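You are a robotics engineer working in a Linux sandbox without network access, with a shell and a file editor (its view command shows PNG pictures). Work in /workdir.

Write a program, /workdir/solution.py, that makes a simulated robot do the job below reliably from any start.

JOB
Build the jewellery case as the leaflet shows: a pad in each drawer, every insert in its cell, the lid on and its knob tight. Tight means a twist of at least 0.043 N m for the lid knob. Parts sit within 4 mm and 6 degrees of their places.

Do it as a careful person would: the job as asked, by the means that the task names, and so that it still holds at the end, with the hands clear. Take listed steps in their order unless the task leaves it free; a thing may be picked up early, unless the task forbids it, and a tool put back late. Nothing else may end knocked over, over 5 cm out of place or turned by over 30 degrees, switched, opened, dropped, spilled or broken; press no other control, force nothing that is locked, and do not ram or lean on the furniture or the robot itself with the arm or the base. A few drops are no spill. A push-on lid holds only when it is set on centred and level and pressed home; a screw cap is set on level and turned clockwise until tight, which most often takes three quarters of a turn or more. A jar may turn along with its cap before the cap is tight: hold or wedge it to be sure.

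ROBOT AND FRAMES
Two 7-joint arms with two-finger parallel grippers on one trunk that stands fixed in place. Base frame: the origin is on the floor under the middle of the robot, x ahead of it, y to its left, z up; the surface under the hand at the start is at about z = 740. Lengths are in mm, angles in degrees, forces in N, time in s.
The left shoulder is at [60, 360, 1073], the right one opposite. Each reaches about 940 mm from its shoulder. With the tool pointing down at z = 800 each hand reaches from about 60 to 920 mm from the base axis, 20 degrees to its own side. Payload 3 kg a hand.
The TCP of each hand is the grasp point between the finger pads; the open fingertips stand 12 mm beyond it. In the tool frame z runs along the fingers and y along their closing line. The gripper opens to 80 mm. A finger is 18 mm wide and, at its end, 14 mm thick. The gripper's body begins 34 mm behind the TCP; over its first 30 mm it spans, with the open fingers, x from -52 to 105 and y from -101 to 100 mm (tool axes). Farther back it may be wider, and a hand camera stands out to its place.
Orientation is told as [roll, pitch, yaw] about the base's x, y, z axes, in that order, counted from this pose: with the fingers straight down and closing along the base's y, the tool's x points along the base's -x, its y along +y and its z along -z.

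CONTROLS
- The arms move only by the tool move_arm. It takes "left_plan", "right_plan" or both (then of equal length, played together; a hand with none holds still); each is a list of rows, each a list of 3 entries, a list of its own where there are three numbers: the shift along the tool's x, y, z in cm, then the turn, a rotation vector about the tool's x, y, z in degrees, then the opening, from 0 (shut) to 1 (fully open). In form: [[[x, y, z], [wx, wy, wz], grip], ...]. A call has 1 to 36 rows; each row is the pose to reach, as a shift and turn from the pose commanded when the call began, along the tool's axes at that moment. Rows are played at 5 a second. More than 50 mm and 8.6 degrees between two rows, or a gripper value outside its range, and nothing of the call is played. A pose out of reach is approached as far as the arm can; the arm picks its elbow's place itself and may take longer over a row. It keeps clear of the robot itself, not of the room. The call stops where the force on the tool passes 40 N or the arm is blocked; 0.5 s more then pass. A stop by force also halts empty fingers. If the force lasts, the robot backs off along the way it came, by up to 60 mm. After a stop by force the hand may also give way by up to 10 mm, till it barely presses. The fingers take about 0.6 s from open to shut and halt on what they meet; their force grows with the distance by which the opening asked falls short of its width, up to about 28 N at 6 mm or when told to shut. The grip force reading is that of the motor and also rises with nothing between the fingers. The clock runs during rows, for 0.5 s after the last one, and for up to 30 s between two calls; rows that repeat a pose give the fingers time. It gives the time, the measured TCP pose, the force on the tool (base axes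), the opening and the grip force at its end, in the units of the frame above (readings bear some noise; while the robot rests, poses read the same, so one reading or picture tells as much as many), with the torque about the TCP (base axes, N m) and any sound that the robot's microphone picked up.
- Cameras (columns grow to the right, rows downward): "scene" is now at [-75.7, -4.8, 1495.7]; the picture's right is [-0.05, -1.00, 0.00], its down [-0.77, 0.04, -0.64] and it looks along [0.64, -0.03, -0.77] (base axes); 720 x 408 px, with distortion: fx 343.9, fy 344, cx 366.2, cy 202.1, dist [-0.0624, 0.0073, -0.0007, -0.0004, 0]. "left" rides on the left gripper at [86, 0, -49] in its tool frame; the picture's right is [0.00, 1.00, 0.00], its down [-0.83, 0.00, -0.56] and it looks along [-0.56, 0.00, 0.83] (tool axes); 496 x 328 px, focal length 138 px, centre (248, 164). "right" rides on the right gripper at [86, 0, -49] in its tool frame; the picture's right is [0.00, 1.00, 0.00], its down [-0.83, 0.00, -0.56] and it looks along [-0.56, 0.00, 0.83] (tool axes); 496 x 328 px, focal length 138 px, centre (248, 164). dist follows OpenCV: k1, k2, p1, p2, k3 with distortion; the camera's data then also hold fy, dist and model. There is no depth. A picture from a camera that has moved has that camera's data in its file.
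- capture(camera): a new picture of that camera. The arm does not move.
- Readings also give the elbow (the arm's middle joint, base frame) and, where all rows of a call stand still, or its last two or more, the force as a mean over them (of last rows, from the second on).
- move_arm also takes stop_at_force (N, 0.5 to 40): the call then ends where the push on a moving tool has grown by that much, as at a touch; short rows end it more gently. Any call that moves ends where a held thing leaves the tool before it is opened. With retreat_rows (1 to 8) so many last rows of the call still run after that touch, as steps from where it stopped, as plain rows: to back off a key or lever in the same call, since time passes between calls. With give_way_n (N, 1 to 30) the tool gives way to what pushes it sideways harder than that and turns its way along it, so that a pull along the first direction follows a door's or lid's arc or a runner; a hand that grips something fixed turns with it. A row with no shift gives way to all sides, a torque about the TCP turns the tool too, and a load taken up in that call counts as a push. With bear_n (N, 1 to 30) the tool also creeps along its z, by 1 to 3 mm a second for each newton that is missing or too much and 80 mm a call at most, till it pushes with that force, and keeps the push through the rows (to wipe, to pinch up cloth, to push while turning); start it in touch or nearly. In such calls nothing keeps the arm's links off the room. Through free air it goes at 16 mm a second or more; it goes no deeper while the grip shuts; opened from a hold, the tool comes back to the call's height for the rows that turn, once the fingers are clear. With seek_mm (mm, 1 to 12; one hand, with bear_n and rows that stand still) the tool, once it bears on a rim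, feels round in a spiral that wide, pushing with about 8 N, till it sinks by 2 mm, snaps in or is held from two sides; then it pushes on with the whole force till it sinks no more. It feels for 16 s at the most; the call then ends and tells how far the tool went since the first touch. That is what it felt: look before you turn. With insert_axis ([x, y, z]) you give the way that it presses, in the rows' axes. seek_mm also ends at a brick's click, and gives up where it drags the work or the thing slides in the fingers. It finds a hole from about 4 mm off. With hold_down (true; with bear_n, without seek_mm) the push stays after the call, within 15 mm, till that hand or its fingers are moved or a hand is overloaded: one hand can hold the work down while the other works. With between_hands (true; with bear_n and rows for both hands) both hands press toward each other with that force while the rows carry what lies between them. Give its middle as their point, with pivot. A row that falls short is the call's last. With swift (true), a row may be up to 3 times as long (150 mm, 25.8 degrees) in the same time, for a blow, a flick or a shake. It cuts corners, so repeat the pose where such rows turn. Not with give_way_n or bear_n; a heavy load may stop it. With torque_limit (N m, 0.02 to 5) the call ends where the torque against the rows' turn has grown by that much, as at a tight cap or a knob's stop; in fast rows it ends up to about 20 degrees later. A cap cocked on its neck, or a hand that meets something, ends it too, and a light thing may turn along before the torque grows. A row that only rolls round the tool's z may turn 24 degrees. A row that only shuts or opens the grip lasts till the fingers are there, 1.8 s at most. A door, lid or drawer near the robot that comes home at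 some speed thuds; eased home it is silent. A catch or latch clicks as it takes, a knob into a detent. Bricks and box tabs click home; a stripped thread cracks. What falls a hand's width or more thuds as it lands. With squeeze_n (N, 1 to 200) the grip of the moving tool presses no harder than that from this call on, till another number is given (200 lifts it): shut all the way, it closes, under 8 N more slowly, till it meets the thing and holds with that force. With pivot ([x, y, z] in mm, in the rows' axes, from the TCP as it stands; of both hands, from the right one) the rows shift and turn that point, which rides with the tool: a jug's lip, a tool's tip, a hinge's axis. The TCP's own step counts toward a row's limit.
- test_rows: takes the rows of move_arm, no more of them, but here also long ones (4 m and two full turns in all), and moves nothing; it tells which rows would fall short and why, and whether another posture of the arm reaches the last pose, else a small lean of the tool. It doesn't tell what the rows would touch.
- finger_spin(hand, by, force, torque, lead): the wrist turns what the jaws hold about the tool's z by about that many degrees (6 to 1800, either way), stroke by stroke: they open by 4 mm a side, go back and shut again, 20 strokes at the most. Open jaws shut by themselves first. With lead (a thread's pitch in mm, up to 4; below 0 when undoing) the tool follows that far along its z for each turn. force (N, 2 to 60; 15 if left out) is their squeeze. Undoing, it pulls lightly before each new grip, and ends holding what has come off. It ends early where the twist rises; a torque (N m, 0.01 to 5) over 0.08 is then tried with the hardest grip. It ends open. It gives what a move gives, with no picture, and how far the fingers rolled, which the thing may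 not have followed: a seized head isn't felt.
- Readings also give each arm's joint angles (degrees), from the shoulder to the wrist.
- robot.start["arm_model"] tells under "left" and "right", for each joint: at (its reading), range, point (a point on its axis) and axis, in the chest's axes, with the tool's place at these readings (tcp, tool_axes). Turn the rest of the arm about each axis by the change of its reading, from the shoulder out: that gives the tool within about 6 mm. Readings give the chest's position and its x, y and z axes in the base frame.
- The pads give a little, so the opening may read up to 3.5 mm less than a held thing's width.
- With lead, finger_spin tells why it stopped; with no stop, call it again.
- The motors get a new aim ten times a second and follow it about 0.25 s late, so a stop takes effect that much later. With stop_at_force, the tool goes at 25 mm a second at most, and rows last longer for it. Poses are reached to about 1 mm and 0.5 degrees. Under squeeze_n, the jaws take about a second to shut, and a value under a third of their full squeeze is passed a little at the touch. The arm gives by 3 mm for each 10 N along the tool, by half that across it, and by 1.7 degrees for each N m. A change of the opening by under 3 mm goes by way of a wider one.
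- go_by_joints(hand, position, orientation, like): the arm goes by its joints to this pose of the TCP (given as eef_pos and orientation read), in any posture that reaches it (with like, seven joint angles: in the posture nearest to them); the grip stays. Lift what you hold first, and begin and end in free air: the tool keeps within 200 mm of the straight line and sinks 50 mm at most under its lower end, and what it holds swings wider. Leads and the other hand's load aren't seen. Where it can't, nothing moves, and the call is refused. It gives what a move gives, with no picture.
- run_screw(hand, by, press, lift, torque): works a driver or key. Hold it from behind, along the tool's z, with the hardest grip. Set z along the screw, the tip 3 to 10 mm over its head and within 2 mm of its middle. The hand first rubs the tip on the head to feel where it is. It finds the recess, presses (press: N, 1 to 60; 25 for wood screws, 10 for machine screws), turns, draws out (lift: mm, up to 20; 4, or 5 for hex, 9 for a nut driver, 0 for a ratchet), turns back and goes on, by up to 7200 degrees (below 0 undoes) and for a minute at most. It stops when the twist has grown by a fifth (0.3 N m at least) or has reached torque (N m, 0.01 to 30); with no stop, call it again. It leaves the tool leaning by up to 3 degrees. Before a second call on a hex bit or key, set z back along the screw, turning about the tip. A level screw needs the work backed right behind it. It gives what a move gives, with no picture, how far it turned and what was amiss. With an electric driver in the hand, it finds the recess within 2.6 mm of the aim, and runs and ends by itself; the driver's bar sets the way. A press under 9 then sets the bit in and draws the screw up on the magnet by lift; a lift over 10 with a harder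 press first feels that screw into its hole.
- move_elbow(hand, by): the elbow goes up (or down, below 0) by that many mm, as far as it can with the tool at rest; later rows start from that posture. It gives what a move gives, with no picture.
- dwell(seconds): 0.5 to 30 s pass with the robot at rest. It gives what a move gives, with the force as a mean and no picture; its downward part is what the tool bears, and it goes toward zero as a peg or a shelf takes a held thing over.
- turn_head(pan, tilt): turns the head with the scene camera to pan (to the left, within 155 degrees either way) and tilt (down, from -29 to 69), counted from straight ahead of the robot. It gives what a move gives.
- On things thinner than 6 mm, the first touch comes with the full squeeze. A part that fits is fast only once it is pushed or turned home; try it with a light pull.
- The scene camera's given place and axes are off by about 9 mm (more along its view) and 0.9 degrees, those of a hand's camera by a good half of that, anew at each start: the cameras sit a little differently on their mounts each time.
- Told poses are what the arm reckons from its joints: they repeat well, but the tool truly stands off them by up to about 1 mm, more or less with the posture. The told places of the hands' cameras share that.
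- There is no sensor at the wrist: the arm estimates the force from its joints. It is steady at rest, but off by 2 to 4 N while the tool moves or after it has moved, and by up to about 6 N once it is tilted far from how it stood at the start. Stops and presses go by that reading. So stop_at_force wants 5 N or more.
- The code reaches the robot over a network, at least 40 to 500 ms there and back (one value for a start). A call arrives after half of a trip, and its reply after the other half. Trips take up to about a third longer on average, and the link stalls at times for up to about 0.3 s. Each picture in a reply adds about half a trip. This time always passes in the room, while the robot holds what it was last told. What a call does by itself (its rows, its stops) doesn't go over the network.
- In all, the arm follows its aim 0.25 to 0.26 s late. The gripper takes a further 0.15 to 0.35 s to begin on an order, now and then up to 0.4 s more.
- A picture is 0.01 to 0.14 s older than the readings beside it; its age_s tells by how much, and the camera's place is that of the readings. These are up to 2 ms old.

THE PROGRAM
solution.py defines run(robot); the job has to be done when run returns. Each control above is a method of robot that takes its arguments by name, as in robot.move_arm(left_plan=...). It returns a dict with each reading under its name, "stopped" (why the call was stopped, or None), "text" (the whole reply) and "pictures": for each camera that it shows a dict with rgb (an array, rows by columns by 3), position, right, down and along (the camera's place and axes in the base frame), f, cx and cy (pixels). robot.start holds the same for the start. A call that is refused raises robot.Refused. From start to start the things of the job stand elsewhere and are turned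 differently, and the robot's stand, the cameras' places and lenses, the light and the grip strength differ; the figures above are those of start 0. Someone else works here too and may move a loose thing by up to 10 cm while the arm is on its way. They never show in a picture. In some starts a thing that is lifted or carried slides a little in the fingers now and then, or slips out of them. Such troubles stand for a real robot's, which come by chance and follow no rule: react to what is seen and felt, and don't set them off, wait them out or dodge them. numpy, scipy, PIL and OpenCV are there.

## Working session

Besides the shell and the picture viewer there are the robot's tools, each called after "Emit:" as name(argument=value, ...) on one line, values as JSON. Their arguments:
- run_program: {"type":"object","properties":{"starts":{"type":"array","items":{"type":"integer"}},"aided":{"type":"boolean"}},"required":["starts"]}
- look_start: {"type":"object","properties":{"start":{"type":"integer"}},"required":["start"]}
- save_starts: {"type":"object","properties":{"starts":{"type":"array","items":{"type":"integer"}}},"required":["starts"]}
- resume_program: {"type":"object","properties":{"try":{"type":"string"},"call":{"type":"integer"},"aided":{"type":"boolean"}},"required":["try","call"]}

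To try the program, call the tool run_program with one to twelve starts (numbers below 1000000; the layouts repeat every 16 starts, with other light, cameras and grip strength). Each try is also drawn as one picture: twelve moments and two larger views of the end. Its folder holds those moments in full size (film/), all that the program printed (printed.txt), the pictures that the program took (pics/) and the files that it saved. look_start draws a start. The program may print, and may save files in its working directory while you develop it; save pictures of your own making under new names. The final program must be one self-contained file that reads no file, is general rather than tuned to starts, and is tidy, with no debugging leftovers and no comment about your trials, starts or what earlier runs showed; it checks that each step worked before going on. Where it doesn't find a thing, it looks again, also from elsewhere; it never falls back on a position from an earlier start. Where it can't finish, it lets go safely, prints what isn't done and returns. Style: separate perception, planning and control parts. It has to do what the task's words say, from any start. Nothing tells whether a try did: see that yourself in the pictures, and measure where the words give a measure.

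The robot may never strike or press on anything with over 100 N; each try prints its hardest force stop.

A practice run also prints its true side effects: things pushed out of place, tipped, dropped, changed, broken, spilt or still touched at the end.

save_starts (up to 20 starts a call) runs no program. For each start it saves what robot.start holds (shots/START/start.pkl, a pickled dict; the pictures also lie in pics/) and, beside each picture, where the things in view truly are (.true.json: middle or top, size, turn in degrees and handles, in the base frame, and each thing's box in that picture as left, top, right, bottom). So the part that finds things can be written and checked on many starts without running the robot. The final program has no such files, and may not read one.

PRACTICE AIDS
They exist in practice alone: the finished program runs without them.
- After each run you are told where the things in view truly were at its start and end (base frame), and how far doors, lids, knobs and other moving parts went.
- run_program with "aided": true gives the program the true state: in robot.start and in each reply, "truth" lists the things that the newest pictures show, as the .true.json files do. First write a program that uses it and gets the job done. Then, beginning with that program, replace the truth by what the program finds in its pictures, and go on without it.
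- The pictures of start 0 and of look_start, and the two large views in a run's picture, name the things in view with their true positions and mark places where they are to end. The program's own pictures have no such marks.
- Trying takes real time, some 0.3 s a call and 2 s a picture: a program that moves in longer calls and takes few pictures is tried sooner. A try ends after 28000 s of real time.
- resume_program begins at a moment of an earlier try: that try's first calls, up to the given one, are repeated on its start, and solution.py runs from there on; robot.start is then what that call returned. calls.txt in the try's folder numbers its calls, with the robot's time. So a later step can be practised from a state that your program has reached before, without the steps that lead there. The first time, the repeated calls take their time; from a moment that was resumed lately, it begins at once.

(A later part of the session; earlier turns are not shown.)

Emit:
run_program(starts=[152,153,154,155,156,157,158,159,160,161,162,163])

```text
start 152: the program ran to its end; ended at 1252 s after 515 calls; force stops 0; side effects: none; picture: runs/043_start152/film.png
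truly, at the start (base frame, mm): jewellery case middle [522.0, -72.0, 774.0], turned 97.0 degrees; small drawer middle [433.0, 156.0, 755.0], turned 135.0 degrees; drawer pad middle [736.0, -66.0, 748.0], turned -177.0 degrees; small drawer middle [800.0, 221.0, 755.0], turned 95.0 degrees; drawer pad middle [571.0, 151.0, 748.0], turned 29.0 degrees; small drawer middle [398.0, 3.0, 755.0], turned 178.0 degrees; drawer pad middle [690.0, 57.0, 748.0], turned 138.0 degrees; long divider middle [567.0, 359.0, 759.0], turned -3.0 degrees; short divider middle [565.0, 327.0, 759.0], turned -3.0 degrees; short divider middle [563.0, 295.0, 759.0], turned -3.0 degrees; ring roll middle [630.0, -555.0, 748.0], turned 61.0 degrees; ring roll middle [440.0, -410.0, 748.0], turned -20.0 degrees; ring roll middle [670.0, -403.0, 748.0], turned -20.0 degrees; watch pillow middle [419.0, -230.0, 753.0], turned 89.0 degrees; stud pad middle [648.0, -131.0, 748.0], turned -73.0 degrees; watch pillow middle [532.0, -452.0, 753.0], turned 56.0 degrees
truly, at the end (base frame, mm): jewellery case middle [521.0, -103.0, 774.0], turned 172.0 degrees; small drawer middle [577.0, -104.0, 759.0], turned 172.0 degrees; small drawer middle [467.0, -88.0, 759.0], turned 172.0 degrees; small drawer middle [522.0, -97.0, 759.0], turned 172.0 degrees; long divider middle [521.0, -103.0, 793.0], turned 172.0 degrees; short divider middle [547.0, -107.0, 793.0], turned -99.0 degrees; short divider middle [495.0, -99.0, 793.0], turned -99.0 degrees; ring roll middle [577.0, -86.0, 787.0], turned 172.0 degrees; ring roll middle [574.0, -102.0, 787.0], turned -8.0 degrees; ring roll middle [579.0, -70.0, 787.0], turned -8.0 degrees; watch pillow middle [518.0, -128.0, 792.0], turned 172.0 degrees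; stud pad middle [473.0, -70.0, 787.0], turned 172.0 degrees; watch pillow middle [465.0, -120.0, 792.0], turned 171.0 degrees; stud pad middle [525.0, -78.0, 787.0], turned -8.0 degrees; window lid middle [521.0, -103.0, 809.0], turned -8.0 degrees; lid knob middle [521.0, -103.0, 824.0], turned -103.0 degrees
The jewellery case is built.

start 153: the program ran to its end; ended at 1344 s after 582 calls; force stops 1, the hardest at 40 N; side effects: none; picture: runs/043_start153/film.png
truly, at the start (base frame, mm): jewellery case middle [729.0, -62.0, 774.0], turned -82.0 degrees; small drawer middle [564.0, -113.0, 755.0], turned 90.0 degrees; drawer pad middle [773.0, 89.0, 748.0], turned -87.0 degrees; small drawer middle [531.0, 102.0, 755.0], turned -139.0 degrees; drawer pad middle [745.0, 200.0, 748.0], turned 141.0 degrees; small drawer middle [482.0, 234.0, 755.0], turned -80.0 degrees; drawer pad middle [744.0, 311.0, 748.0], turned -82.0 degrees; long divider middle [496.0, 413.0, 759.0], turned 6.0 degrees; short divider middle [499.0, 381.0, 759.0], turned 6.0 degrees; short divider middle [502.0, 349.0, 759.0], turned 6.0 degrees; ring roll middle [488.0, -358.0, 748.0], turned -91.0 degrees; ring roll middle [687.0, -512.0, 748.0], turned -44.0 degrees; ring roll middle [646.0, -406.0, 748.0], turned -60.0 degrees; watch pillow middle [463.0, -9.0, 753.0], turned 169.0 degrees; stud pad middle [640.0, -202.0, 748.0], turned -109.0 degrees; watch pillow middle [608.0, -288.0, 753.0], turned -36.0 degrees
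truly, at the end (base frame, mm): jewellery case middle [499.0, -37.0, 774.0], turned -6.0 degrees; long divider middle [500.0, -37.0, 793.0], turned -7.0 degrees; short divider middle [473.0, -34.0, 793.0], turned -96.0 degrees; short divider middle [526.0, -40.0, 793.0], turned -97.0 degrees; ring roll middle [446.0, -40.0, 787.0], turned -6.0 degrees; ring roll middle [445.0, -56.0, 787.0], turned -7.0 degrees; ring roll middle [443.0, -72.0, 787.0], turned -6.0 degrees; watch pillow middle [555.0, -18.0, 792.0], turned 173.0 degrees; stud pad middle [497.0, -62.0, 787.0], turned 173.0 degrees; watch pillow middle [503.0, -12.0, 792.0], turned 174.0 degrees; stud pad middle [549.0, -67.0, 787.0], turned 173.0 degrees; window lid middle [499.0, -37.0, 809.0], turned 174.0 degrees; lid knob middle [499.0, -37.0, 824.0], turned 34.0 degrees; yellow t-shirt middle [560.0, -688.0, 773.0], its own corners (two of the hem, then the upper outer ends) [[540.0, -737.0, 746.0], [545.0, -671.0, 745.0], [539.0, -603.0, 745.0], [597.0, -754.0, 745.0]], the middle of its top edge [574.0, -633.0, 765.0], 20% lying open; carton tray middle [664.0, -690.0, 775.0], turned -90.0 degrees; ring box lid middle [611.0, 753.0, 750.0], turned 7.0 degrees
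The jewellery case is built.

start 154: the program ran to its end; ended at 1323 s after 532 calls; force stops 0; side effects: none; picture: runs/043_start154/film.png
truly, at the start (base frame, mm): jewellery case middle [732.0, -2.0, 774.0], turned -115.0 degrees; small drawer middle [532.0, 120.0, 755.0], turned 174.0 degrees; drawer pad middle [639.0, 160.0, 748.0], turned -86.0 degrees; small drawer middle [497.0, 267.0, 755.0], turned -99.0 degrees; drawer pad middle [669.0, 237.0, 748.0], turned 81.0 degrees; small drawer middle [463.0, 398.0, 755.0], turned -18.0 degrees; drawer pad middle [832.0, 340.0, 748.0], turned 125.0 degrees; long divider middle [601.0, 480.0, 759.0], turned -7.0 degrees; short divider middle [597.0, 448.0, 759.0], turned -7.0 degrees; short divider middle [593.0, 416.0, 759.0], turned -7.0 degrees; ring roll middle [562.0, -22.0, 748.0], turned -115.0 degrees; ring roll middle [478.0, -218.0, 748.0], turned 20.0 degrees; ring roll middle [465.0, -133.0, 748.0], turned -78.0 degrees; watch pillow middle [565.0, -105.0, 753.0], turned -128.0 degrees; stud pad middle [553.0, -270.0, 748.0], turned -50.0 degrees; watch pillow middle [659.0, -325.0, 753.0], turned -73.0 degrees
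truly, at the end (base frame, mm): jewellery case middle [501.0, 60.0, 774.0], turned 93.0 degrees; small drawer middle [505.0, 116.0, 759.0], turned 93.0 degrees; small drawer middle [510.0, 5.0, 759.0], turned 93.0 degrees; small drawer middle [507.0, 60.0, 759.0], turned 92.0 degrees; long divider middle [501.0, 60.0, 793.0], turned -88.0 degrees; short divider middle [502.0, 34.0, 793.0], turned -177.0 degrees; short divider middle [500.0, 87.0, 793.0], turned -177.0 degrees; ring roll middle [513.0, 8.0, 787.0], turned -87.0 degrees; ring roll middle [544.0, 10.0, 787.0], turned 93.0 degrees; ring roll middle [529.0, 9.0, 787.0], turned -87.0 degrees; watch pillow middle [476.0, 59.0, 792.0], turned -88.0 degrees; stud pad middle [526.0, 62.0, 787.0], turned -87.0 degrees; watch pillow middle [474.0, 111.0, 792.0], turned 92.0 degrees; stud pad middle [524.0, 115.0, 787.0], turned 93.0 degrees; window lid middle [501.0, 60.0, 809.0], turned 93.0 degrees; lid knob middle [501.0, 60.0, 824.0], turned 156.0 degrees
The jewellery case is built.

start 155: the program ran to its end; ended at 1226 s after 549 calls; force stops 0; side effects: none; picture: runs/043_start155/film.png
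truly, at the start (base frame, mm): jewellery case middle [653.0, -131.0, 774.0], turned -165.0 degrees; small drawer middle [493.0, 16.0, 755.0], turned -89.0 degrees; drawer pad middle [628.0, 46.0, 748.0], turned -80.0 degrees; small drawer middle [480.0, 106.0, 755.0], turned -87.0 degrees; drawer pad middle [729.0, 39.0, 748.0], turned -177.0 degrees; small drawer middle [428.0, 181.0, 755.0], turned -94.0 degrees; drawer pad middle [751.0, 211.0, 748.0], turned 3.0 degrees; long divider middle [550.0, 317.0, 759.0], turned -8.0 degrees; short divider middle [546.0, 285.0, 759.0], turned -8.0 degrees; short divider middle [542.0, 254.0, 759.0], turned -8.0 degrees; ring roll middle [431.0, -433.0, 748.0], turned 121.0 degrees; ring roll middle [568.0, -487.0, 748.0], turned -128.0 degrees; ring roll middle [700.0, -566.0, 748.0], turned -168.0 degrees; watch pillow middle [432.0, -268.0, 753.0], turned 76.0 degrees; stud pad middle [512.0, -296.0, 748.0], turned -76.0 degrees; watch pillow middle [523.0, -582.0, 753.0], turned 42.0 degrees
truly, at the end (base frame, mm): jewellery case middle [643.0, -121.0, 774.0], turned -88.0 degrees; small drawer middle [637.0, -122.0, 759.0], turned -88.0 degrees; small drawer middle [638.0, -176.0, 759.0], turned -89.0 degrees; small drawer middle [635.0, -66.0, 759.0], turned -88.0 degrees; long divider middle [644.0, -121.0, 793.0], turned -88.0 degrees; short divider middle [643.0, -95.0, 793.0], turned 1.0 degrees; short divider middle [645.0, -148.0, 793.0], turned 1.0 degrees; ring roll middle [633.0, -68.0, 787.0], turned 92.0 degrees; ring roll middle [617.0, -69.0, 787.0], turned 92.0 degrees; watch pillow middle [669.0, -121.0, 792.0], turned 91.0 degrees; stud pad middle [620.0, -122.0, 787.0], turned 92.0 degrees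; watch pillow middle [670.0, -172.0, 792.0], turned 91.0 degrees; stud pad middle [621.0, -174.0, 787.0], turned -89.0 degrees; window lid middle [643.0, -121.0, 809.0], turned 92.0 degrees; lid knob middle [643.0, -121.0, 824.0], turned 33.0 degrees; ring box lid middle [561.0, 653.0, 750.0], turned 7.0 degrees
The jewellery case is built.

start 156: the program ran to its end; ended at 1404 s after 642 calls; force stops 0; side effects: none; picture: runs/043_start156/film.png
truly, at the start (base frame, mm): jewellery case middle [789.0, 56.0, 774.0], turned -167.0 degrees; small drawer middle [576.0, 74.0, 755.0], turned 31.0 degrees; drawer pad middle [851.0, 194.0, 748.0], turned -84.0 degrees; small drawer middle [545.0, 207.0, 755.0], turned -109.0 degrees; drawer pad middle [702.0, 215.0, 748.0], turned -93.0 degrees; small drawer middle [489.0, 356.0, 755.0], turned -166.0 degrees; drawer pad middle [767.0, 352.0, 748.0], turned -73.0 degrees; long divider middle [598.0, 451.0, 759.0], turned 5.0 degrees; short divider middle [601.0, 419.0, 759.0], turned 5.0 degrees; short divider middle [604.0, 387.0, 759.0], turned 5.0 degrees; ring roll middle [614.0, -62.0, 748.0], turned 37.0 degrees; ring roll middle [602.0, -137.0, 748.0], turned -128.0 degrees; ring roll middle [503.0, -340.0, 748.0], turned -8.0 degrees; watch pillow middle [613.0, -238.0, 753.0], turned 171.0 degrees; stud pad middle [790.0, -447.0, 748.0], turned 95.0 degrees; watch pillow middle [713.0, -333.0, 753.0], turned 76.0 degrees
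truly, at the end (base frame, mm): jewellery case middle [616.0, -41.0, 774.0], turned -177.0 degrees; small drawer middle [616.0, -34.0, 759.0], turned -177.0 degrees; small drawer middle [671.0, -31.0, 759.0], turned -177.0 degrees; small drawer middle [560.0, -37.0, 759.0], turned -177.0 degrees; long divider middle [616.0, -40.0, 793.0], turned 3.0 degrees; short divider middle [643.0, -39.0, 793.0], turned -87.0 degrees; short divider middle [590.0, -42.0, 793.0], turned -87.0 degrees; ring roll middle [666.0, 3.0, 787.0], turned 3.0 degrees; ring roll middle [668.0, -12.0, 787.0], turned 3.0 degrees; ring roll middle [669.0, -28.0, 787.0], turned 3.0 degrees; watch pillow middle [617.0, -65.0, 792.0], turned -177.0 degrees; stud pad middle [562.0, -18.0, 787.0], turned -177.0 degrees; watch pillow middle [565.0, -69.0, 792.0], turned -177.0 degrees; stud pad middle [615.0, -16.0, 787.0], turned 3.0 degrees; window lid middle [616.0, -41.0, 809.0], turned 3.0 degrees; lid knob middle [616.0, -41.0, 824.0], turned 4.0 degrees
The jewellery case is built.

start 157: the program ran to its end; ended at 1184 s after 534 calls; force stops 0; side effects: none; picture: runs/043_start157/film.png
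truly, at the start (base frame, mm): jewellery case middle [756.0, 11.0, 774.0], turned 28.0 degrees; small drawer middle [626.0, 157.0, 755.0], turned -77.0 degrees; drawer pad middle [496.0, -11.0, 748.0], turned -10.0 degrees; small drawer middle [556.0, 243.0, 755.0], turned -88.0 degrees; drawer pad middle [782.0, 220.0, 748.0], turned -71.0 degrees; small drawer middle [612.0, 328.0, 755.0], turned -96.0 degrees; drawer pad middle [848.0, 310.0, 748.0], turned 88.0 degrees; long divider middle [711.0, 461.0, 759.0], turned 9.0 degrees; short divider middle [716.0, 430.0, 759.0], turned 9.0 degrees; short divider middle [721.0, 398.0, 759.0], turned 9.0 degrees; ring roll middle [586.0, -42.0, 748.0], turned -86.0 degrees; ring roll middle [683.0, -243.0, 748.0], turned -109.0 degrees; ring roll middle [768.0, -181.0, 748.0], turned 92.0 degrees; watch pillow middle [561.0, -274.0, 753.0], turned -17.0 degrees; stud pad middle [604.0, -169.0, 748.0], turned -9.0 degrees; watch pillow middle [555.0, -428.0, 753.0], turned 134.0 degrees
truly, at the end (base frame, mm): jewellery case middle [556.0, 100.0, 774.0], turned 168.0 degrees; small drawer middle [556.0, 107.0, 759.0], turned 168.0 degrees; small drawer middle [503.0, 119.0, 759.0], turned 168.0 degrees; small drawer middle [611.0, 96.0, 759.0], turned 168.0 degrees; long divider middle [556.0, 101.0, 793.0], turned 168.0 degrees; short divider middle [582.0, 95.0, 793.0], turned -102.0 degrees; short divider middle [530.0, 106.0, 793.0], turned -102.0 degrees; ring roll middle [612.0, 115.0, 787.0], turned 168.0 degrees; ring roll middle [616.0, 130.0, 787.0], turned 168.0 degrees; ring roll middle [609.0, 99.0, 787.0], turned -12.0 degrees; watch pillow middle [550.0, 76.0, 792.0], turned -12.0 degrees;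 stud pad middle [560.0, 125.0, 787.0], turned -12.0 degrees; watch pillow middle [499.0, 87.0, 792.0], turned 169.0 degrees; stud pad middle [508.0, 136.0, 787.0], turned 168.0 degrees; window lid middle [555.0, 100.0, 809.0], turned 169.0 degrees; lid knob middle [555.0, 100.0, 824.0], turned 174.0 degrees
The jewellery case is built.

start 158: the program ran to its end; ended at 1372 s after 595 calls; force stops 0; side effects: none; picture: runs/043_start158/film.png
truly, at the start (base frame, mm): jewellery case middle [711.0, -164.0, 774.0], turned -93.0 degrees; small drawer middle [440.0, 75.0, 755.0], turned 171.0 degrees; drawer pad middle [735.0, 80.0, 748.0], turned -9.0 degrees; small drawer middle [501.0, -107.0, 755.0], turned -14.0 degrees; drawer pad middle [624.0, 162.0, 748.0], turned 97.0 degrees; small drawer middle [463.0, 239.0, 755.0], turned -140.0 degrees; drawer pad middle [623.0, 7.0, 748.0], turned 164.0 degrees; long divider middle [627.0, 308.0, 759.0], turned 6.0 degrees; short divider middle [631.0, 277.0, 759.0], turned 6.0 degrees; short divider middle [634.0, 245.0, 759.0], turned 6.0 degrees; ring roll middle [573.0, -561.0, 748.0], turned 109.0 degrees; ring roll middle [506.0, -571.0, 748.0], turned -48.0 degrees; ring roll middle [792.0, -346.0, 748.0], turned -125.0 degrees; watch pillow middle [456.0, -311.0, 753.0], turned 103.0 degrees; stud pad middle [585.0, -246.0, 748.0], turned -162.0 degrees; watch pillow middle [493.0, -461.0, 753.0], turned 93.0 degrees
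truly, at the end (base frame, mm): jewellery case middle [600.0, -59.0, 774.0], turned -77.0 degrees; small drawer middle [594.0, -61.0, 759.0], turned -77.0 degrees; small drawer middle [582.0, -6.0, 759.0], turned -77.0 degrees; small drawer middle [606.0, -114.0, 759.0], turned -77.0 degrees; long divider middle [601.0, -59.0, 793.0], turned -77.0 degrees; short divider middle [595.0, -33.0, 793.0], turned 12.0 degrees; short divider middle [607.0, -84.0, 793.0], turned 12.0 degrees; ring roll middle [565.0, -13.0, 787.0], turned -78.0 degrees; ring roll middle [580.0, -10.0, 787.0], turned 103.0 degrees; ring roll middle [549.0, -16.0, 787.0], turned 102.0 degrees; watch pillow middle [625.0, -54.0, 792.0], turned 103.0 degrees; stud pad middle [588.0, -115.0, 787.0], turned -78.0 degrees; watch pillow middle [636.0, -105.0, 792.0], turned 103.0 degrees; stud pad middle [577.0, -64.0, 787.0], turned -77.0 degrees; window lid middle [600.0, -59.0, 809.0], turned -77.0 degrees; lid knob middle [600.0, -59.0, 824.0], turned 141.0 degrees
The jewellery case is built.

start 159: the program ran to its end; ended at 1018 s after 454 calls; force stops 0; side effects: none; picture: runs/043_start159/film.png
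truly, at the start (base frame, mm): jewellery case middle [745.0, -22.0, 774.0], turned -23.0 degrees; small drawer middle [501.0, 86.0, 755.0], turned -93.0 degrees; drawer pad middle [541.0, -19.0, 748.0], turned -50.0 degrees; small drawer middle [618.0, 181.0, 755.0], turned -89.0 degrees; drawer pad middle [720.0, 300.0, 748.0], turned -109.0 degrees; small drawer middle [459.0, 286.0, 755.0], turned -154.0 degrees; drawer pad middle [759.0, 154.0, 748.0], turned 7.0 degrees; long divider middle [587.0, 432.0, 759.0], turned 1.0 degrees; short divider middle [587.0, 400.0, 759.0], turned 1.0 degrees; short divider middle [588.0, 368.0, 759.0], turned 1.0 degrees; ring roll middle [521.0, -235.0, 748.0], turned -17.0 degrees; ring roll middle [651.0, -411.0, 748.0], turned -116.0 degrees; ring roll middle [583.0, -505.0, 748.0], turned 158.0 degrees; watch pillow middle [590.0, -159.0, 753.0], turned -176.0 degrees; stud pad middle [512.0, -394.0, 748.0], turned 140.0 degrees; watch pillow middle [485.0, -156.0, 753.0], turned 168.0 degrees
truly, at the end (base frame, mm): jewellery case middle [498.0, 2.0, 774.0], turned 93.0 degrees; long divider middle [498.0, 2.0, 793.0], turned -87.0 degrees; short divider middle [500.0, -25.0, 793.0], turned -177.0 degrees; short divider middle [497.0, 28.0, 793.0], turned -178.0 degrees; ring roll middle [510.0, -51.0, 787.0], turned -87.0 degrees; ring roll middle [530.0, -50.0, 787.0], turned -87.0 degrees; ring roll middle [528.0, -49.0, 803.0], turned 94.0 degrees; watch pillow middle [590.0, -159.0, 753.0], turned -176.0 degrees; stud pad middle [512.0, -394.0, 748.0], turned 140.0 degrees; watch pillow middle [485.0, -156.0, 753.0], turned 168.0 degrees; stud pad middle [836.0, -420.0, 748.0], turned -47.0 degrees;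 window lid middle [726.0, -233.0, 750.0], turned 108.0 degrees; lid knob middle [530.0, -290.0, 751.0], turned 118.0 degrees; yellow t-shirt middle [560.0, -688.0, 773.0], its own corners (two of the hem, then the upper outer ends) [[540.0, -737.0, 746.0], [545.0, -671.0, 745.0], [539.0, -603.0, 745.0], [597.0, -754.0, 745.0]], the middle of its top edge [574.0, -633.0, 765.0], 20% lying open; carton tray middle [664.0, -690.0, 775.0], turned -90.0 degrees; ring box lid middle [611.0, 753.0, 750.0], turned 7.0 degrees
Stopped: the ring roll can't be taken hold of. Not done: a ring roll, a stud pad, a stud pad, a watch pillow, a watch pillow, the lid, the knob.

start 160: the program ran to its end; ended at 1305 s after 614 calls; force stops 0; side effects: none; picture: runs/043_start160/film.png
truly, at the start (base frame, mm): jewellery case middle [618.0, -116.0, 774.0], turned 87.0 degrees; small drawer middle [503.0, -53.0, 755.0], turned 10.0 degrees; drawer pad middle [677.0, 41.0, 748.0], turned -125.0 degrees; small drawer middle [399.0, 27.0, 755.0], turned -15.0 degrees; drawer pad middle [642.0, 149.0, 748.0], turned 88.0 degrees; small drawer middle [456.0, 169.0, 755.0], turned 158.0 degrees; drawer pad middle [613.0, 236.0, 748.0], turned 100.0 degrees; long divider middle [542.0, 378.0, 759.0], turned 1.0 degrees; short divider middle [543.0, 346.0, 759.0], turned 1.0 degrees; short divider middle [544.0, 314.0, 759.0], turned 1.0 degrees; ring roll middle [659.0, -529.0, 748.0], turned -32.0 degrees; ring roll middle [406.0, -405.0, 748.0], turned -30.0 degrees; ring roll middle [524.0, -454.0, 748.0], turned 70.0 degrees; watch pillow middle [410.0, -89.0, 753.0], turned 120.0 degrees; stud pad middle [469.0, -321.0, 748.0], turned -170.0 degrees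; watch pillow middle [486.0, -207.0, 753.0], turned -3.0 degrees
truly, at the end (base frame, mm): jewellery case middle [623.0, -102.0, 774.0], turned -140.0 degrees; small drawer middle [662.0, -62.0, 759.0], turned -140.0 degrees; small drawer middle [576.0, -133.0, 759.0], turned -140.0 degrees; small drawer middle [619.0, -97.0, 759.0], turned -140.0 degrees; long divider middle [624.0, -103.0, 793.0], turned -140.0 degrees; short divider middle [644.0, -86.0, 793.0], turned -50.0 degrees; short divider middle [604.0, -119.0, 793.0], turned -50.0 degrees; ring roll middle [649.0, -50.0, 787.0], turned 40.0 degrees; ring roll middle [638.0, -37.0, 787.0], turned 40.0 degrees; ring roll middle [659.0, -62.0, 787.0], turned -140.0 degrees; watch pillow middle [639.0, -122.0, 792.0], turned 40.0 degrees; stud pad middle [608.0, -83.0, 787.0], turned -140.0 degrees; watch pillow middle [599.0, -155.0, 792.0], turned 40.0 degrees; stud pad middle [568.0, -117.0, 787.0], turned -140.0 degrees; window lid middle [624.0, -102.0, 809.0], turned -140.0 degrees; lid knob middle [624.0, -102.0, 824.0], turned -59.0 degrees
The jewellery case is built.

start 161: the program ran to its end; ended at 1224 s after 516 calls; force stops 0; side effects: none; picture: runs/043_start161/film.png
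truly, at the start (base frame, mm): jewellery case middle [712.0, 83.0, 774.0], turned -131.0 degrees; small drawer middle [429.0, 2.0, 755.0], turned -179.0 degrees; drawer pad middle [550.0, 7.0, 748.0], turned 146.0 degrees; small drawer middle [463.0, 281.0, 755.0], turned -175.0 degrees; drawer pad middle [876.0, 250.0, 748.0], turned 107.0 degrees; small drawer middle [579.0, 269.0, 755.0], turned -33.0 degrees; drawer pad middle [756.0, 397.0, 748.0], turned 37.0 degrees; long divider middle [541.0, 507.0, 759.0], turned 4.0 degrees; short divider middle [543.0, 475.0, 759.0], turned 4.0 degrees; short divider middle [546.0, 443.0, 759.0], turned 4.0 degrees; ring roll middle [485.0, -230.0, 748.0], turned -90.0 degrees; ring roll middle [503.0, -353.0, 748.0], turned 85.0 degrees; ring roll middle [548.0, -123.0, 748.0], turned -117.0 degrees; watch pillow middle [482.0, 144.0, 753.0], turned -82.0 degrees; stud pad middle [551.0, -246.0, 748.0], turned -98.0 degrees; watch pillow middle [572.0, -351.0, 753.0], turned -123.0 degrees
truly, at the end (base frame, mm): jewellery case middle [641.0, 99.0, 774.0], turned 140.0 degrees; long divider middle [642.0, 99.0, 793.0], turned -40.0 degrees; short divider middle [662.0, 82.0, 793.0], turned -130.0 degrees; short divider middle [621.0, 116.0, 793.0], turned -130.0 degrees; ring roll middle [688.0, 73.0, 787.0], turned -39.0 degrees; ring roll middle [699.0, 85.0, 787.0], turned 140.0 degrees; ring roll middle [708.0, 97.0, 787.0], turned -40.0 degrees; watch pillow middle [626.0, 80.0, 792.0], turned 140.0 degrees; stud pad middle [658.0, 117.0, 787.0], turned -40.0 degrees; watch pillow middle [586.0, 113.0, 792.0], turned -40.0 degrees; stud pad middle [616.0, 152.0, 787.0], turned -40.0 degrees; window lid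 middle [641.0, 99.0, 809.0], turned 141.0 degrees; lid knob middle [641.0, 99.0, 824.0], turned 105.0 degrees; yellow t-shirt middle [559.0, -588.0, 773.0], its own corners (two of the hem, then the upper outer ends) [[539.0, -637.0, 746.0], [545.0, -571.0, 745.0], [539.0, -503.0, 745.0], [597.0, -654.0, 745.0]], the middle of its top edge [574.0, -533.0, 765.0], 20% lying open; carton tray middle [664.0, -590.0, 775.0], turned -90.0 degrees; yellow t-shirt middle [769.0, -592.0, 773.0], its own corners (two of the hem, then the upper outer ends) [[789.0, -543.0, 746.0], [783.0, -609.0, 745.0], [789.0, -677.0, 745.0], [731.0, -526.0, 745.0]], the middle of its top edge [754.0, -647.0, 765.0], 20% lying open
The jewellery case is built.

start 162: the program ran to its end; ended at 1257 s after 531 calls; force stops 0; side effects: none; picture: runs/043_start162/film.png
truly, at the start (base frame, mm): jewellery case middle [752.0, 15.0, 774.0], turned 171.0 degrees; small drawer middle [496.0, 66.0, 755.0], turned 115.0 degrees; drawer pad middle [630.0, 166.0, 748.0], turned -90.0 degrees; small drawer middle [501.0, 194.0, 755.0], turned -88.0 degrees; drawer pad middle [575.0, -124.0, 748.0], turned 152.0 degrees; small drawer middle [539.0, 297.0, 755.0], turned -97.0 degrees; drawer pad middle [802.0, 175.0, 748.0], turned 140.0 degrees; long divider middle [667.0, 429.0, 759.0], turned -3.0 degrees; short divider middle [665.0, 397.0, 759.0], turned -3.0 degrees; short divider middle [663.0, 365.0, 759.0], turned -3.0 degrees; ring roll middle [449.0, -491.0, 748.0], turned -78.0 degrees; ring roll middle [767.0, -393.0, 748.0], turned -104.0 degrees; ring roll middle [441.0, -195.0, 748.0], turned 121.0 degrees; watch pillow middle [607.0, -427.0, 753.0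], turned 170.0 degrees; stud pad middle [451.0, -35.0, 748.0], turned 33.0 degrees; watch pillow middle [547.0, -255.0, 753.0], turned -99.0 degrees
truly, at the end (base frame, mm): jewellery case middle [584.0, 39.0, 774.0], turned -92.0 degrees; small drawer middle [577.0, 40.0, 759.0], turned -92.0 degrees; small drawer middle [575.0, -16.0, 759.0], turned -92.0 degrees; small drawer middle [580.0, 95.0, 759.0], turned -92.0 degrees; long divider middle [584.0, 39.0, 793.0], turned -92.0 degrees; short divider middle [585.0, 65.0, 793.0], turned -3.0 degrees; short divider middle [583.0, 12.0, 793.0], turned -3.0 degrees; ring roll middle [562.0, 92.0, 787.0], turned 88.0 degrees; ring roll middle [577.0, 91.0, 787.0], turned 88.0 degrees; ring roll middle [546.0, 94.0, 787.0], turned -92.0 degrees; watch pillow middle [608.0, -15.0, 792.0], turned -92.0 degrees; stud pad middle [558.0, -13.0, 787.0], turned 88.0 degrees; watch pillow middle [609.0, 37.0, 792.0], turned -92.0 degrees; stud pad middle [559.0, 40.0, 787.0], turned 88.0 degrees; window lid middle [584.0, 39.0, 809.0], turned -92.0 degrees; lid knob middle [584.0, 39.0, 824.0], turned 163.0 degrees
The jewellery case is built.

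start 163: the program ran to its end; ended at 1159 s after 521 calls; force stops 0; side effects: none; picture: runs/043_start163/film.png
truly, at the start (base frame, mm): jewellery case middle [695.0, -9.0, 774.0], turned -147.0 degrees; small drawer middle [485.0, 4.0, 755.0], turned -92.0 degrees; drawer pad middle [715.0, 158.0, 748.0], turned -100.0 degrees; small drawer middle [482.0, 223.0, 755.0], turned -90.0 degrees; drawer pad middle [622.0, 285.0, 748.0], turned -35.0 degrees; small drawer middle [467.0, 92.0, 755.0], turned 107.0 degrees; drawer pad middle [448.0, 398.0, 748.0], turned 21.0 degrees; long divider middle [594.0, 479.0, 759.0], turned 4.0 degrees; short divider middle [595.0, 447.0, 759.0], turned 4.0 degrees; short divider middle [597.0, 415.0, 759.0], turned 4.0 degrees; ring roll middle [409.0, -243.0, 748.0], turned -54.0 degrees; ring roll middle [439.0, -323.0, 748.0], turned -118.0 degrees; ring roll middle [757.0, -459.0, 748.0], turned 161.0 degrees; watch pillow middle [421.0, -101.0, 753.0], turned 152.0 degrees; stud pad middle [587.0, -396.0, 748.0], turned 148.0 degrees; watch pillow middle [456.0, -429.0, 753.0], turned -29.0 degrees
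truly, at the end (base frame, mm): jewellery case middle [562.0, 17.0, 774.0], turned -109.0 degrees; small drawer middle [537.0, -34.0, 759.0], turned -109.0 degrees; small drawer middle [574.0, 71.0, 759.0], turned -109.0 degrees; small drawer middle [556.0, 20.0, 759.0], turned -109.0 degrees; long divider middle [562.0, 17.0, 793.0], turned -109.0 degrees; short divider middle [571.0, 42.0, 793.0], turned -20.0 degrees; short divider middle [553.0, -8.0, 793.0], turned -20.0 degrees; ring roll middle [570.0, 69.0, 787.0], turned 71.0 degrees; ring roll middle [540.0, 80.0, 787.0], turned 71.0 degrees; ring roll middle [555.0, 75.0, 787.0], turned -108.0 degrees; watch pillow middle [586.0, 9.0, 792.0], turned -110.0 degrees; stud pad middle [522.0, -25.0, 787.0], turned 71.0 degrees; watch pillow middle [569.0, -41.0, 792.0], turned 71.0 degrees; stud pad middle [538.0, 25.0, 787.0], turned 71.0 degrees; window lid middle [562.0, 16.0, 809.0], turned -109.0 degrees; lid knob middle [562.0, 16.0, 824.0], turned 150.0 degrees
The jewellery case is built.
```

```bash
cd /workdir; cat tmp/pp.py; ls runs/043_start159/pics/*.png | tail -32 | xargs -n1 basename | tr '\n' ' '; echo; sed -n 300,456p runs/043_start159/calls.txt | awk '{printf "%s:%s:%s ", $1,$2,substr($4,1,3)}'; sed -n 295,315p src/42_plan.py; python - <<'E'
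import cv2, numpy as np
ims=[cv2.imread(f"runs/043_start{s}/film.png")[600:] for s in (153,155,161)]
cv2.imwrite("tmp/o.png",np.vstack(ims))
E
```

```text
import sys,glob,cv2,numpy as np,json
run,lo,hi,c=sys.argv[1],int(sys.argv[2]),int(sys.argv[3]),int(sys.argv[4])
fs=[f for f in sorted(glob.glob(f'/workdir/runs/{run}/pics/*.png')) if lo<=int(f.split('/')[-1].split('_')[0])<=hi]
ims=[]
for f in fs:
    im=cv2.imread(f)[:300,48:448].copy(); j=json.load(open(f[:-4]+'.json')); cv2.putText(im,f.split('/')[-1][:-4]+' %d %d %d'%tuple(j['position']),(3,14),0,0.5,(0,255,255),1); ims.append(im)
ims+=[np.zeros_like(ims[0])]*(-len(ims)%c)
cv2.imwrite('/workdir/tmp/o.png',np.vstack([np.hstack(ims[i:i+c]) for i in range(0,len(ims),c)])); print(len(fs))
360_left.png 366_left.png 378_right.png 380_right.png 386_right.png 400_right.png 402_right.png 408_right.png 417_right.png 426_right.png 431_right.png 438_right.png 452_right.png 455_right.png 457_right.png 459_right.png 461_right.png 463_right.png 465_right.png 467_right.png 478_left.png 480_left.png 482_left.png 484_left.png 487_right.png 489_right.png 491_right.png 493_right.png 496_right.png 498_right.png 500_right.png 502_right.png 
300:664.7:mov 301:665.9:mov 302:671.7:mov 303:674.8:mov 304:675.1:cap 305:677.1:mov 306:679.3:mov 307:683.2:mov 308:686.3:mov 309:687.9:mov 310:689.2:mov 311:691.0:mov 312:695.2:mov 313:696.1:mov 314:698.2:mov 315:698.4:cap 316:703.4:mov 317:706.1:mov 318:706.4:cap 319:708.1:mov 320:709.9:mov 321:711.2:mov 322:716.8:mov 323:719.7:mov 324:720.0:cap 325:721.9:mov 326:725.9:mov 327:729.1:mov 328:730.7:mov 329:732.1:mov 330:733.9:mov 331:738.1:mov 332:739.1:mov 333:743.1:mov 334:747.6:mov 335:747.9:cap 336:751.7:mov 337:752.0:cap 338:753.9:mov 339:755.5:mov 340:757.4:mov 341:764.7:mov 342:765.0:cap 343:767.0:mov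 344:768.7:mov 345:770.5:mov 346:771.8:mov 347:772.8:mov 348:774.6:mov 349:778.5:mov 350:779.5:mov 351:780.6:mov 352:782.9:mov 353:783.9:mov 354:788.7:mov 355:791.5:mov 356:791.7:cap 357:795.8:mov 358:796.0:cap 359:797.9:mov 360:799.5:mov 361:801.4:mov 362:806.4:mov 363:806.6:cap 364:808.6:mov 365:810.3:mov 366:811.5:mov 367:812.6:mov 368:814.4:mov 369:818.5:mov 370:819.5:mov 371:823.4:mov 372:823.6:cap 373:826.3:mov 374:827.9:mov 375:829.8:mov 376:833.1:mov 377:834.9:mov 378:836.3:mov 379:837.3:mov 380:842.5:mov 381:842.7:cap 382:847.7:mov 383:852.1:mov 384:853.9:mov 385:854.1:cap 386:856.2:mov 387:857.8:mov 388:859.6:mov 389:864.6:mov 390:869.0:mov 391:871.0:mov 392:871.2:cap 393:873.2:mov 394:874.9:mov 395:877.1:mov 396:878.9:mov 397:880.6:mov 398:882.0:mov 399:882.9:mov 400:884.7:mov 401:887.7:mov 402:889.3:mov 403:890.4:mov 404:891.7:mov 405:893.7:mov 406:894.0:cap 407:899.1:mov 408:899.3:cap 409:901.9:mov 410:902.1:cap 411:907.3:mov 412:907.5:cap 413:913.4:mov 414:913.6:cap 415:918.8:mov 416:919.0:cap 417:921.1:mov 418:921.4:cap 419:926.7:mov 420:926.9:cap 421:934.7:mov 422:939.5:mov 423:940.4:mov 424:942.2:mov 425:945.1:mov 426:946.8:mov 427:947.7:mov 428:949.1:mov 429:951.6:mov 430:951.9:cap 431:957.0:mov 432:957.3:cap 433:959.8:mov 434:960.0:cap 435:965.2:mov 436:965.4:cap 437:973.9:mov 438:978.5:mov 439:978.7:cap 440:983.8:mov 441:984.1:cap 442:986.6:mov 443:986.9:cap 444:992.0:mov 445:992.2:cap 446:997.5:mov 447:997.8:cap 448:1002.9:mov 449:1003.1:cap 450:1005.2:mov 451:1005.5:cap 452:1010.6:mov 453:1010.9:cap 454:1018.1:mov def leaflet_places(case, drawers):
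    """The places in the leaflet's order."""
    rim, cell_x, cell_y = CASE_SIZE[2], 52.8, 25.1
    places = [Place("a pad in a drawer", PAD, drawer, shift(z=DRAWER_FLOOR), DRAWER_SIZE[2]) for drawer in drawers]
    places += [Place("a drawer in its bay", DRAWER, case, shift(bay * BAY_PITCH, (DRAWER_SIZE[1] - CASE_SIZE[1]) / 2, BAY_FLOOR), rim)
               for bay in (0, -1, 1)]
    places += [Place("the long divider", LONG_DIVIDER, case, shift(z=TRAY_FLOOR), rim)]
    places += [Place("a short divider", SHORT_DIVIDER, case, standing(x, 0, TRAY_FLOOR, 90), rim) for x in (-SLOT_X, SLOT_X)]
    places += [Place("a ring roll", ROLL, case, shift(-cell_x, y, TRAY_FLOOR), rim, off_wall)
               for y, off_wall in ((-41.7, 2.6), (-8.45, -1.8), (-26, 0))]
    places += [Place("a stud pad", STUD_PAD, case, shift(x, -cell_y, TRAY_FLOOR), rim) for x in (0, cell_x)]
    places += [Place("a watch pillow", PILLOW, case, shift(x, cell_y, TRAY_FLOOR), rim) for x in (0, cell_x)]
    return places + [Place("the lid", LID, case, shift(z=LID_SEAT), rim),
                     Place("the knob", KNOB, case, shift(z=LID_SEAT + KNOB_HOME + THREAD_LENGTH), LID_SEAT + STUD_TOP)]


Plan = collections.namedtuple("Plan", "cost arm thing grasp goal")
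MEETINGS = list(itertools.product((540, 590), (0, -150, 150), (900, 950)))      # where a hand may pass a divider to the other
LANE = Shape("lane", [box(224, (-195, -50), (0, 1), "none")])
CASE_ROOM = Shape("room round the case", [box(*(CASE_SIZE[:2] + 50), (0, 1), "none")])
```

View /workdir/tmp/o.png

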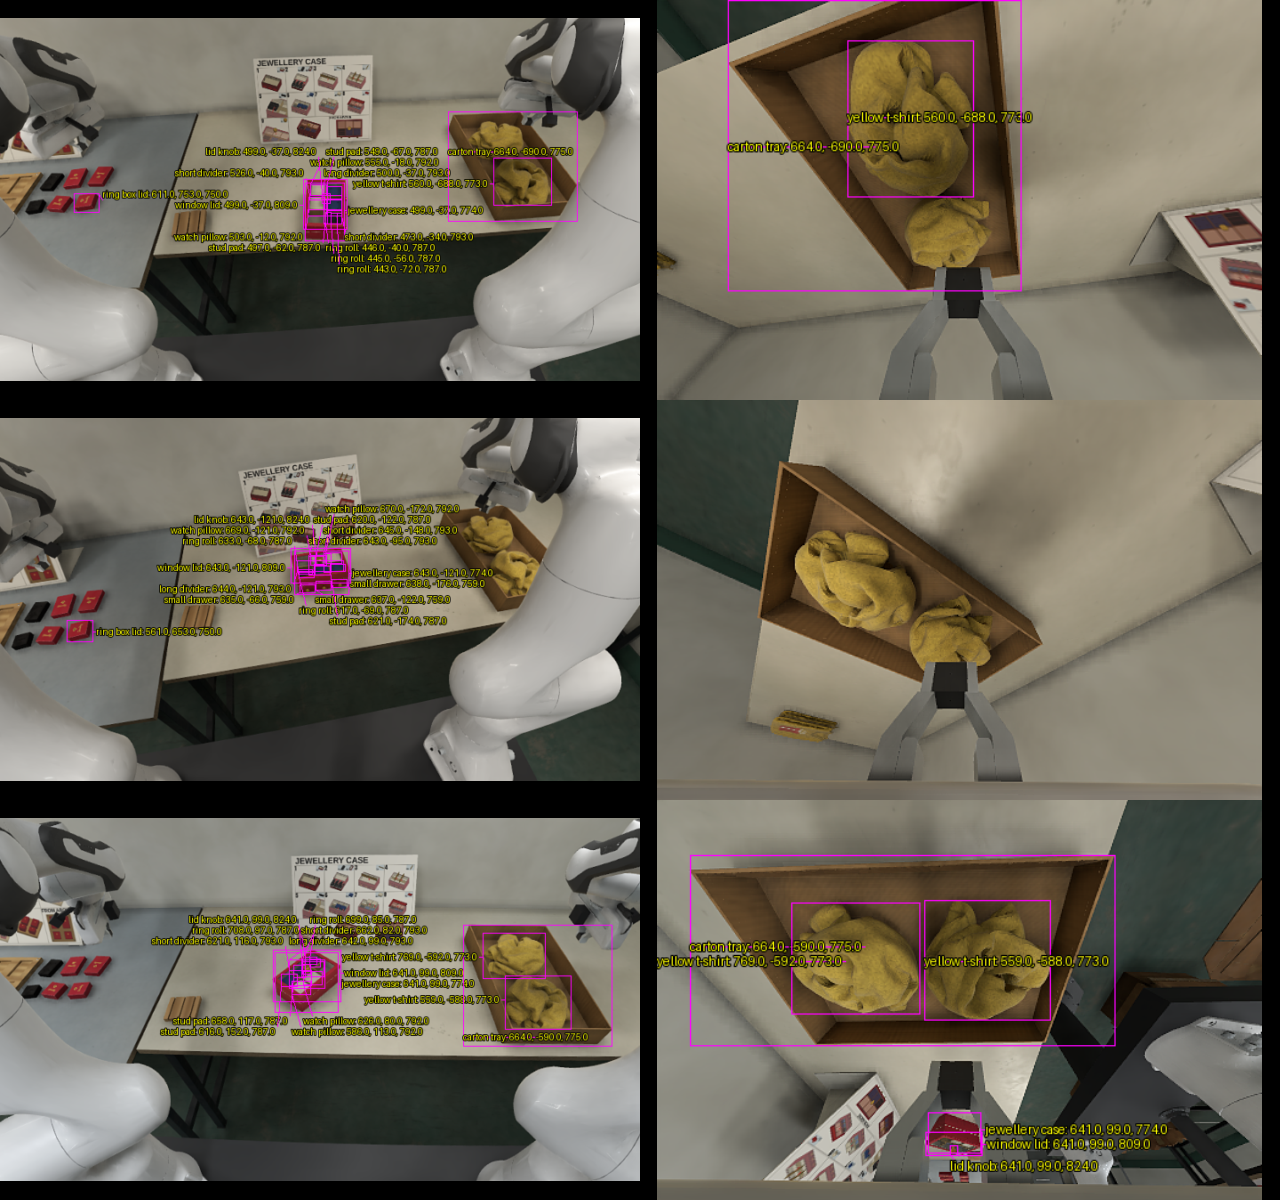

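```bash
cd /workdir; python - <<'E'
import cv2, numpy as np
ims=[]
for n in ("386","400","408","417","426","438","452","455","463"):
    im=cv2.imread(f"runs/043_start159/pics/{n}_right.png")[70:280,118:378]; im=cv2.resize(im,None,fx=2.4,fy=2.4,interpolation=cv2.INTER_CUBIC); im=(255*(im/255.)**0.6).astype(np.uint8); cv2.putText(im,n,(5,25),0,0.8,(0,255,255),2); ims.append(im)
cv2.imwrite("tmp/o.png",np.vstack([np.hstack(ims[i:i+3]) for i in (0,3,6)]))
E
grep -n "def seat_of" -A22 src/42_plan.py
```

```text
273:    def seat_of(self, thing):
274-        """The seat in or just over which a fallen part lies, or None."""
275-        pose = inverse(self.host.pose) @ thing.pose
276-        if self.shape is DRAWER:
277-            out = self.stands_out(thing.pose)
278-            return self.drawn(out) if -8 < out < DRAWER_SIZE[1] - 14 and close(pose, self.drawn(out), 8, 8) else None
279-        seat = min(self.seats(), key=lambda seat: gap(seat, pose)[1])
280-        offset = np.abs(apply(pose, self.shape.middle) - apply(seat, self.shape.middle))
281-        if self.shape is ROLL:
282-            fits = (offset < (5, 9, 17)).all() and abs(pose[0, 0]) > 0.9
283-        elif self.shape in DIVIDERS:
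284-            fits = mismatch(self.shape, seat, pose) < 7
285-        elif self.shape is KNOB:
286-            fits = (offset < (3, 3, 6)).all() and abs(pose[2, 2]) > 0.93
287-        else:
288-            fits = self.shape in DROPPED_IN and (offset < (5, 5, 16)).all() and mismatch(self.shape, seat, pose) < 22
289-        return seat if fits else None
290-
291-    def seats(self):
292-        return [self.seat @ turn(z=angle) for angle in self.shape.symmetry]
293-
294-
295-def leaflet_places(case, drawers):
```

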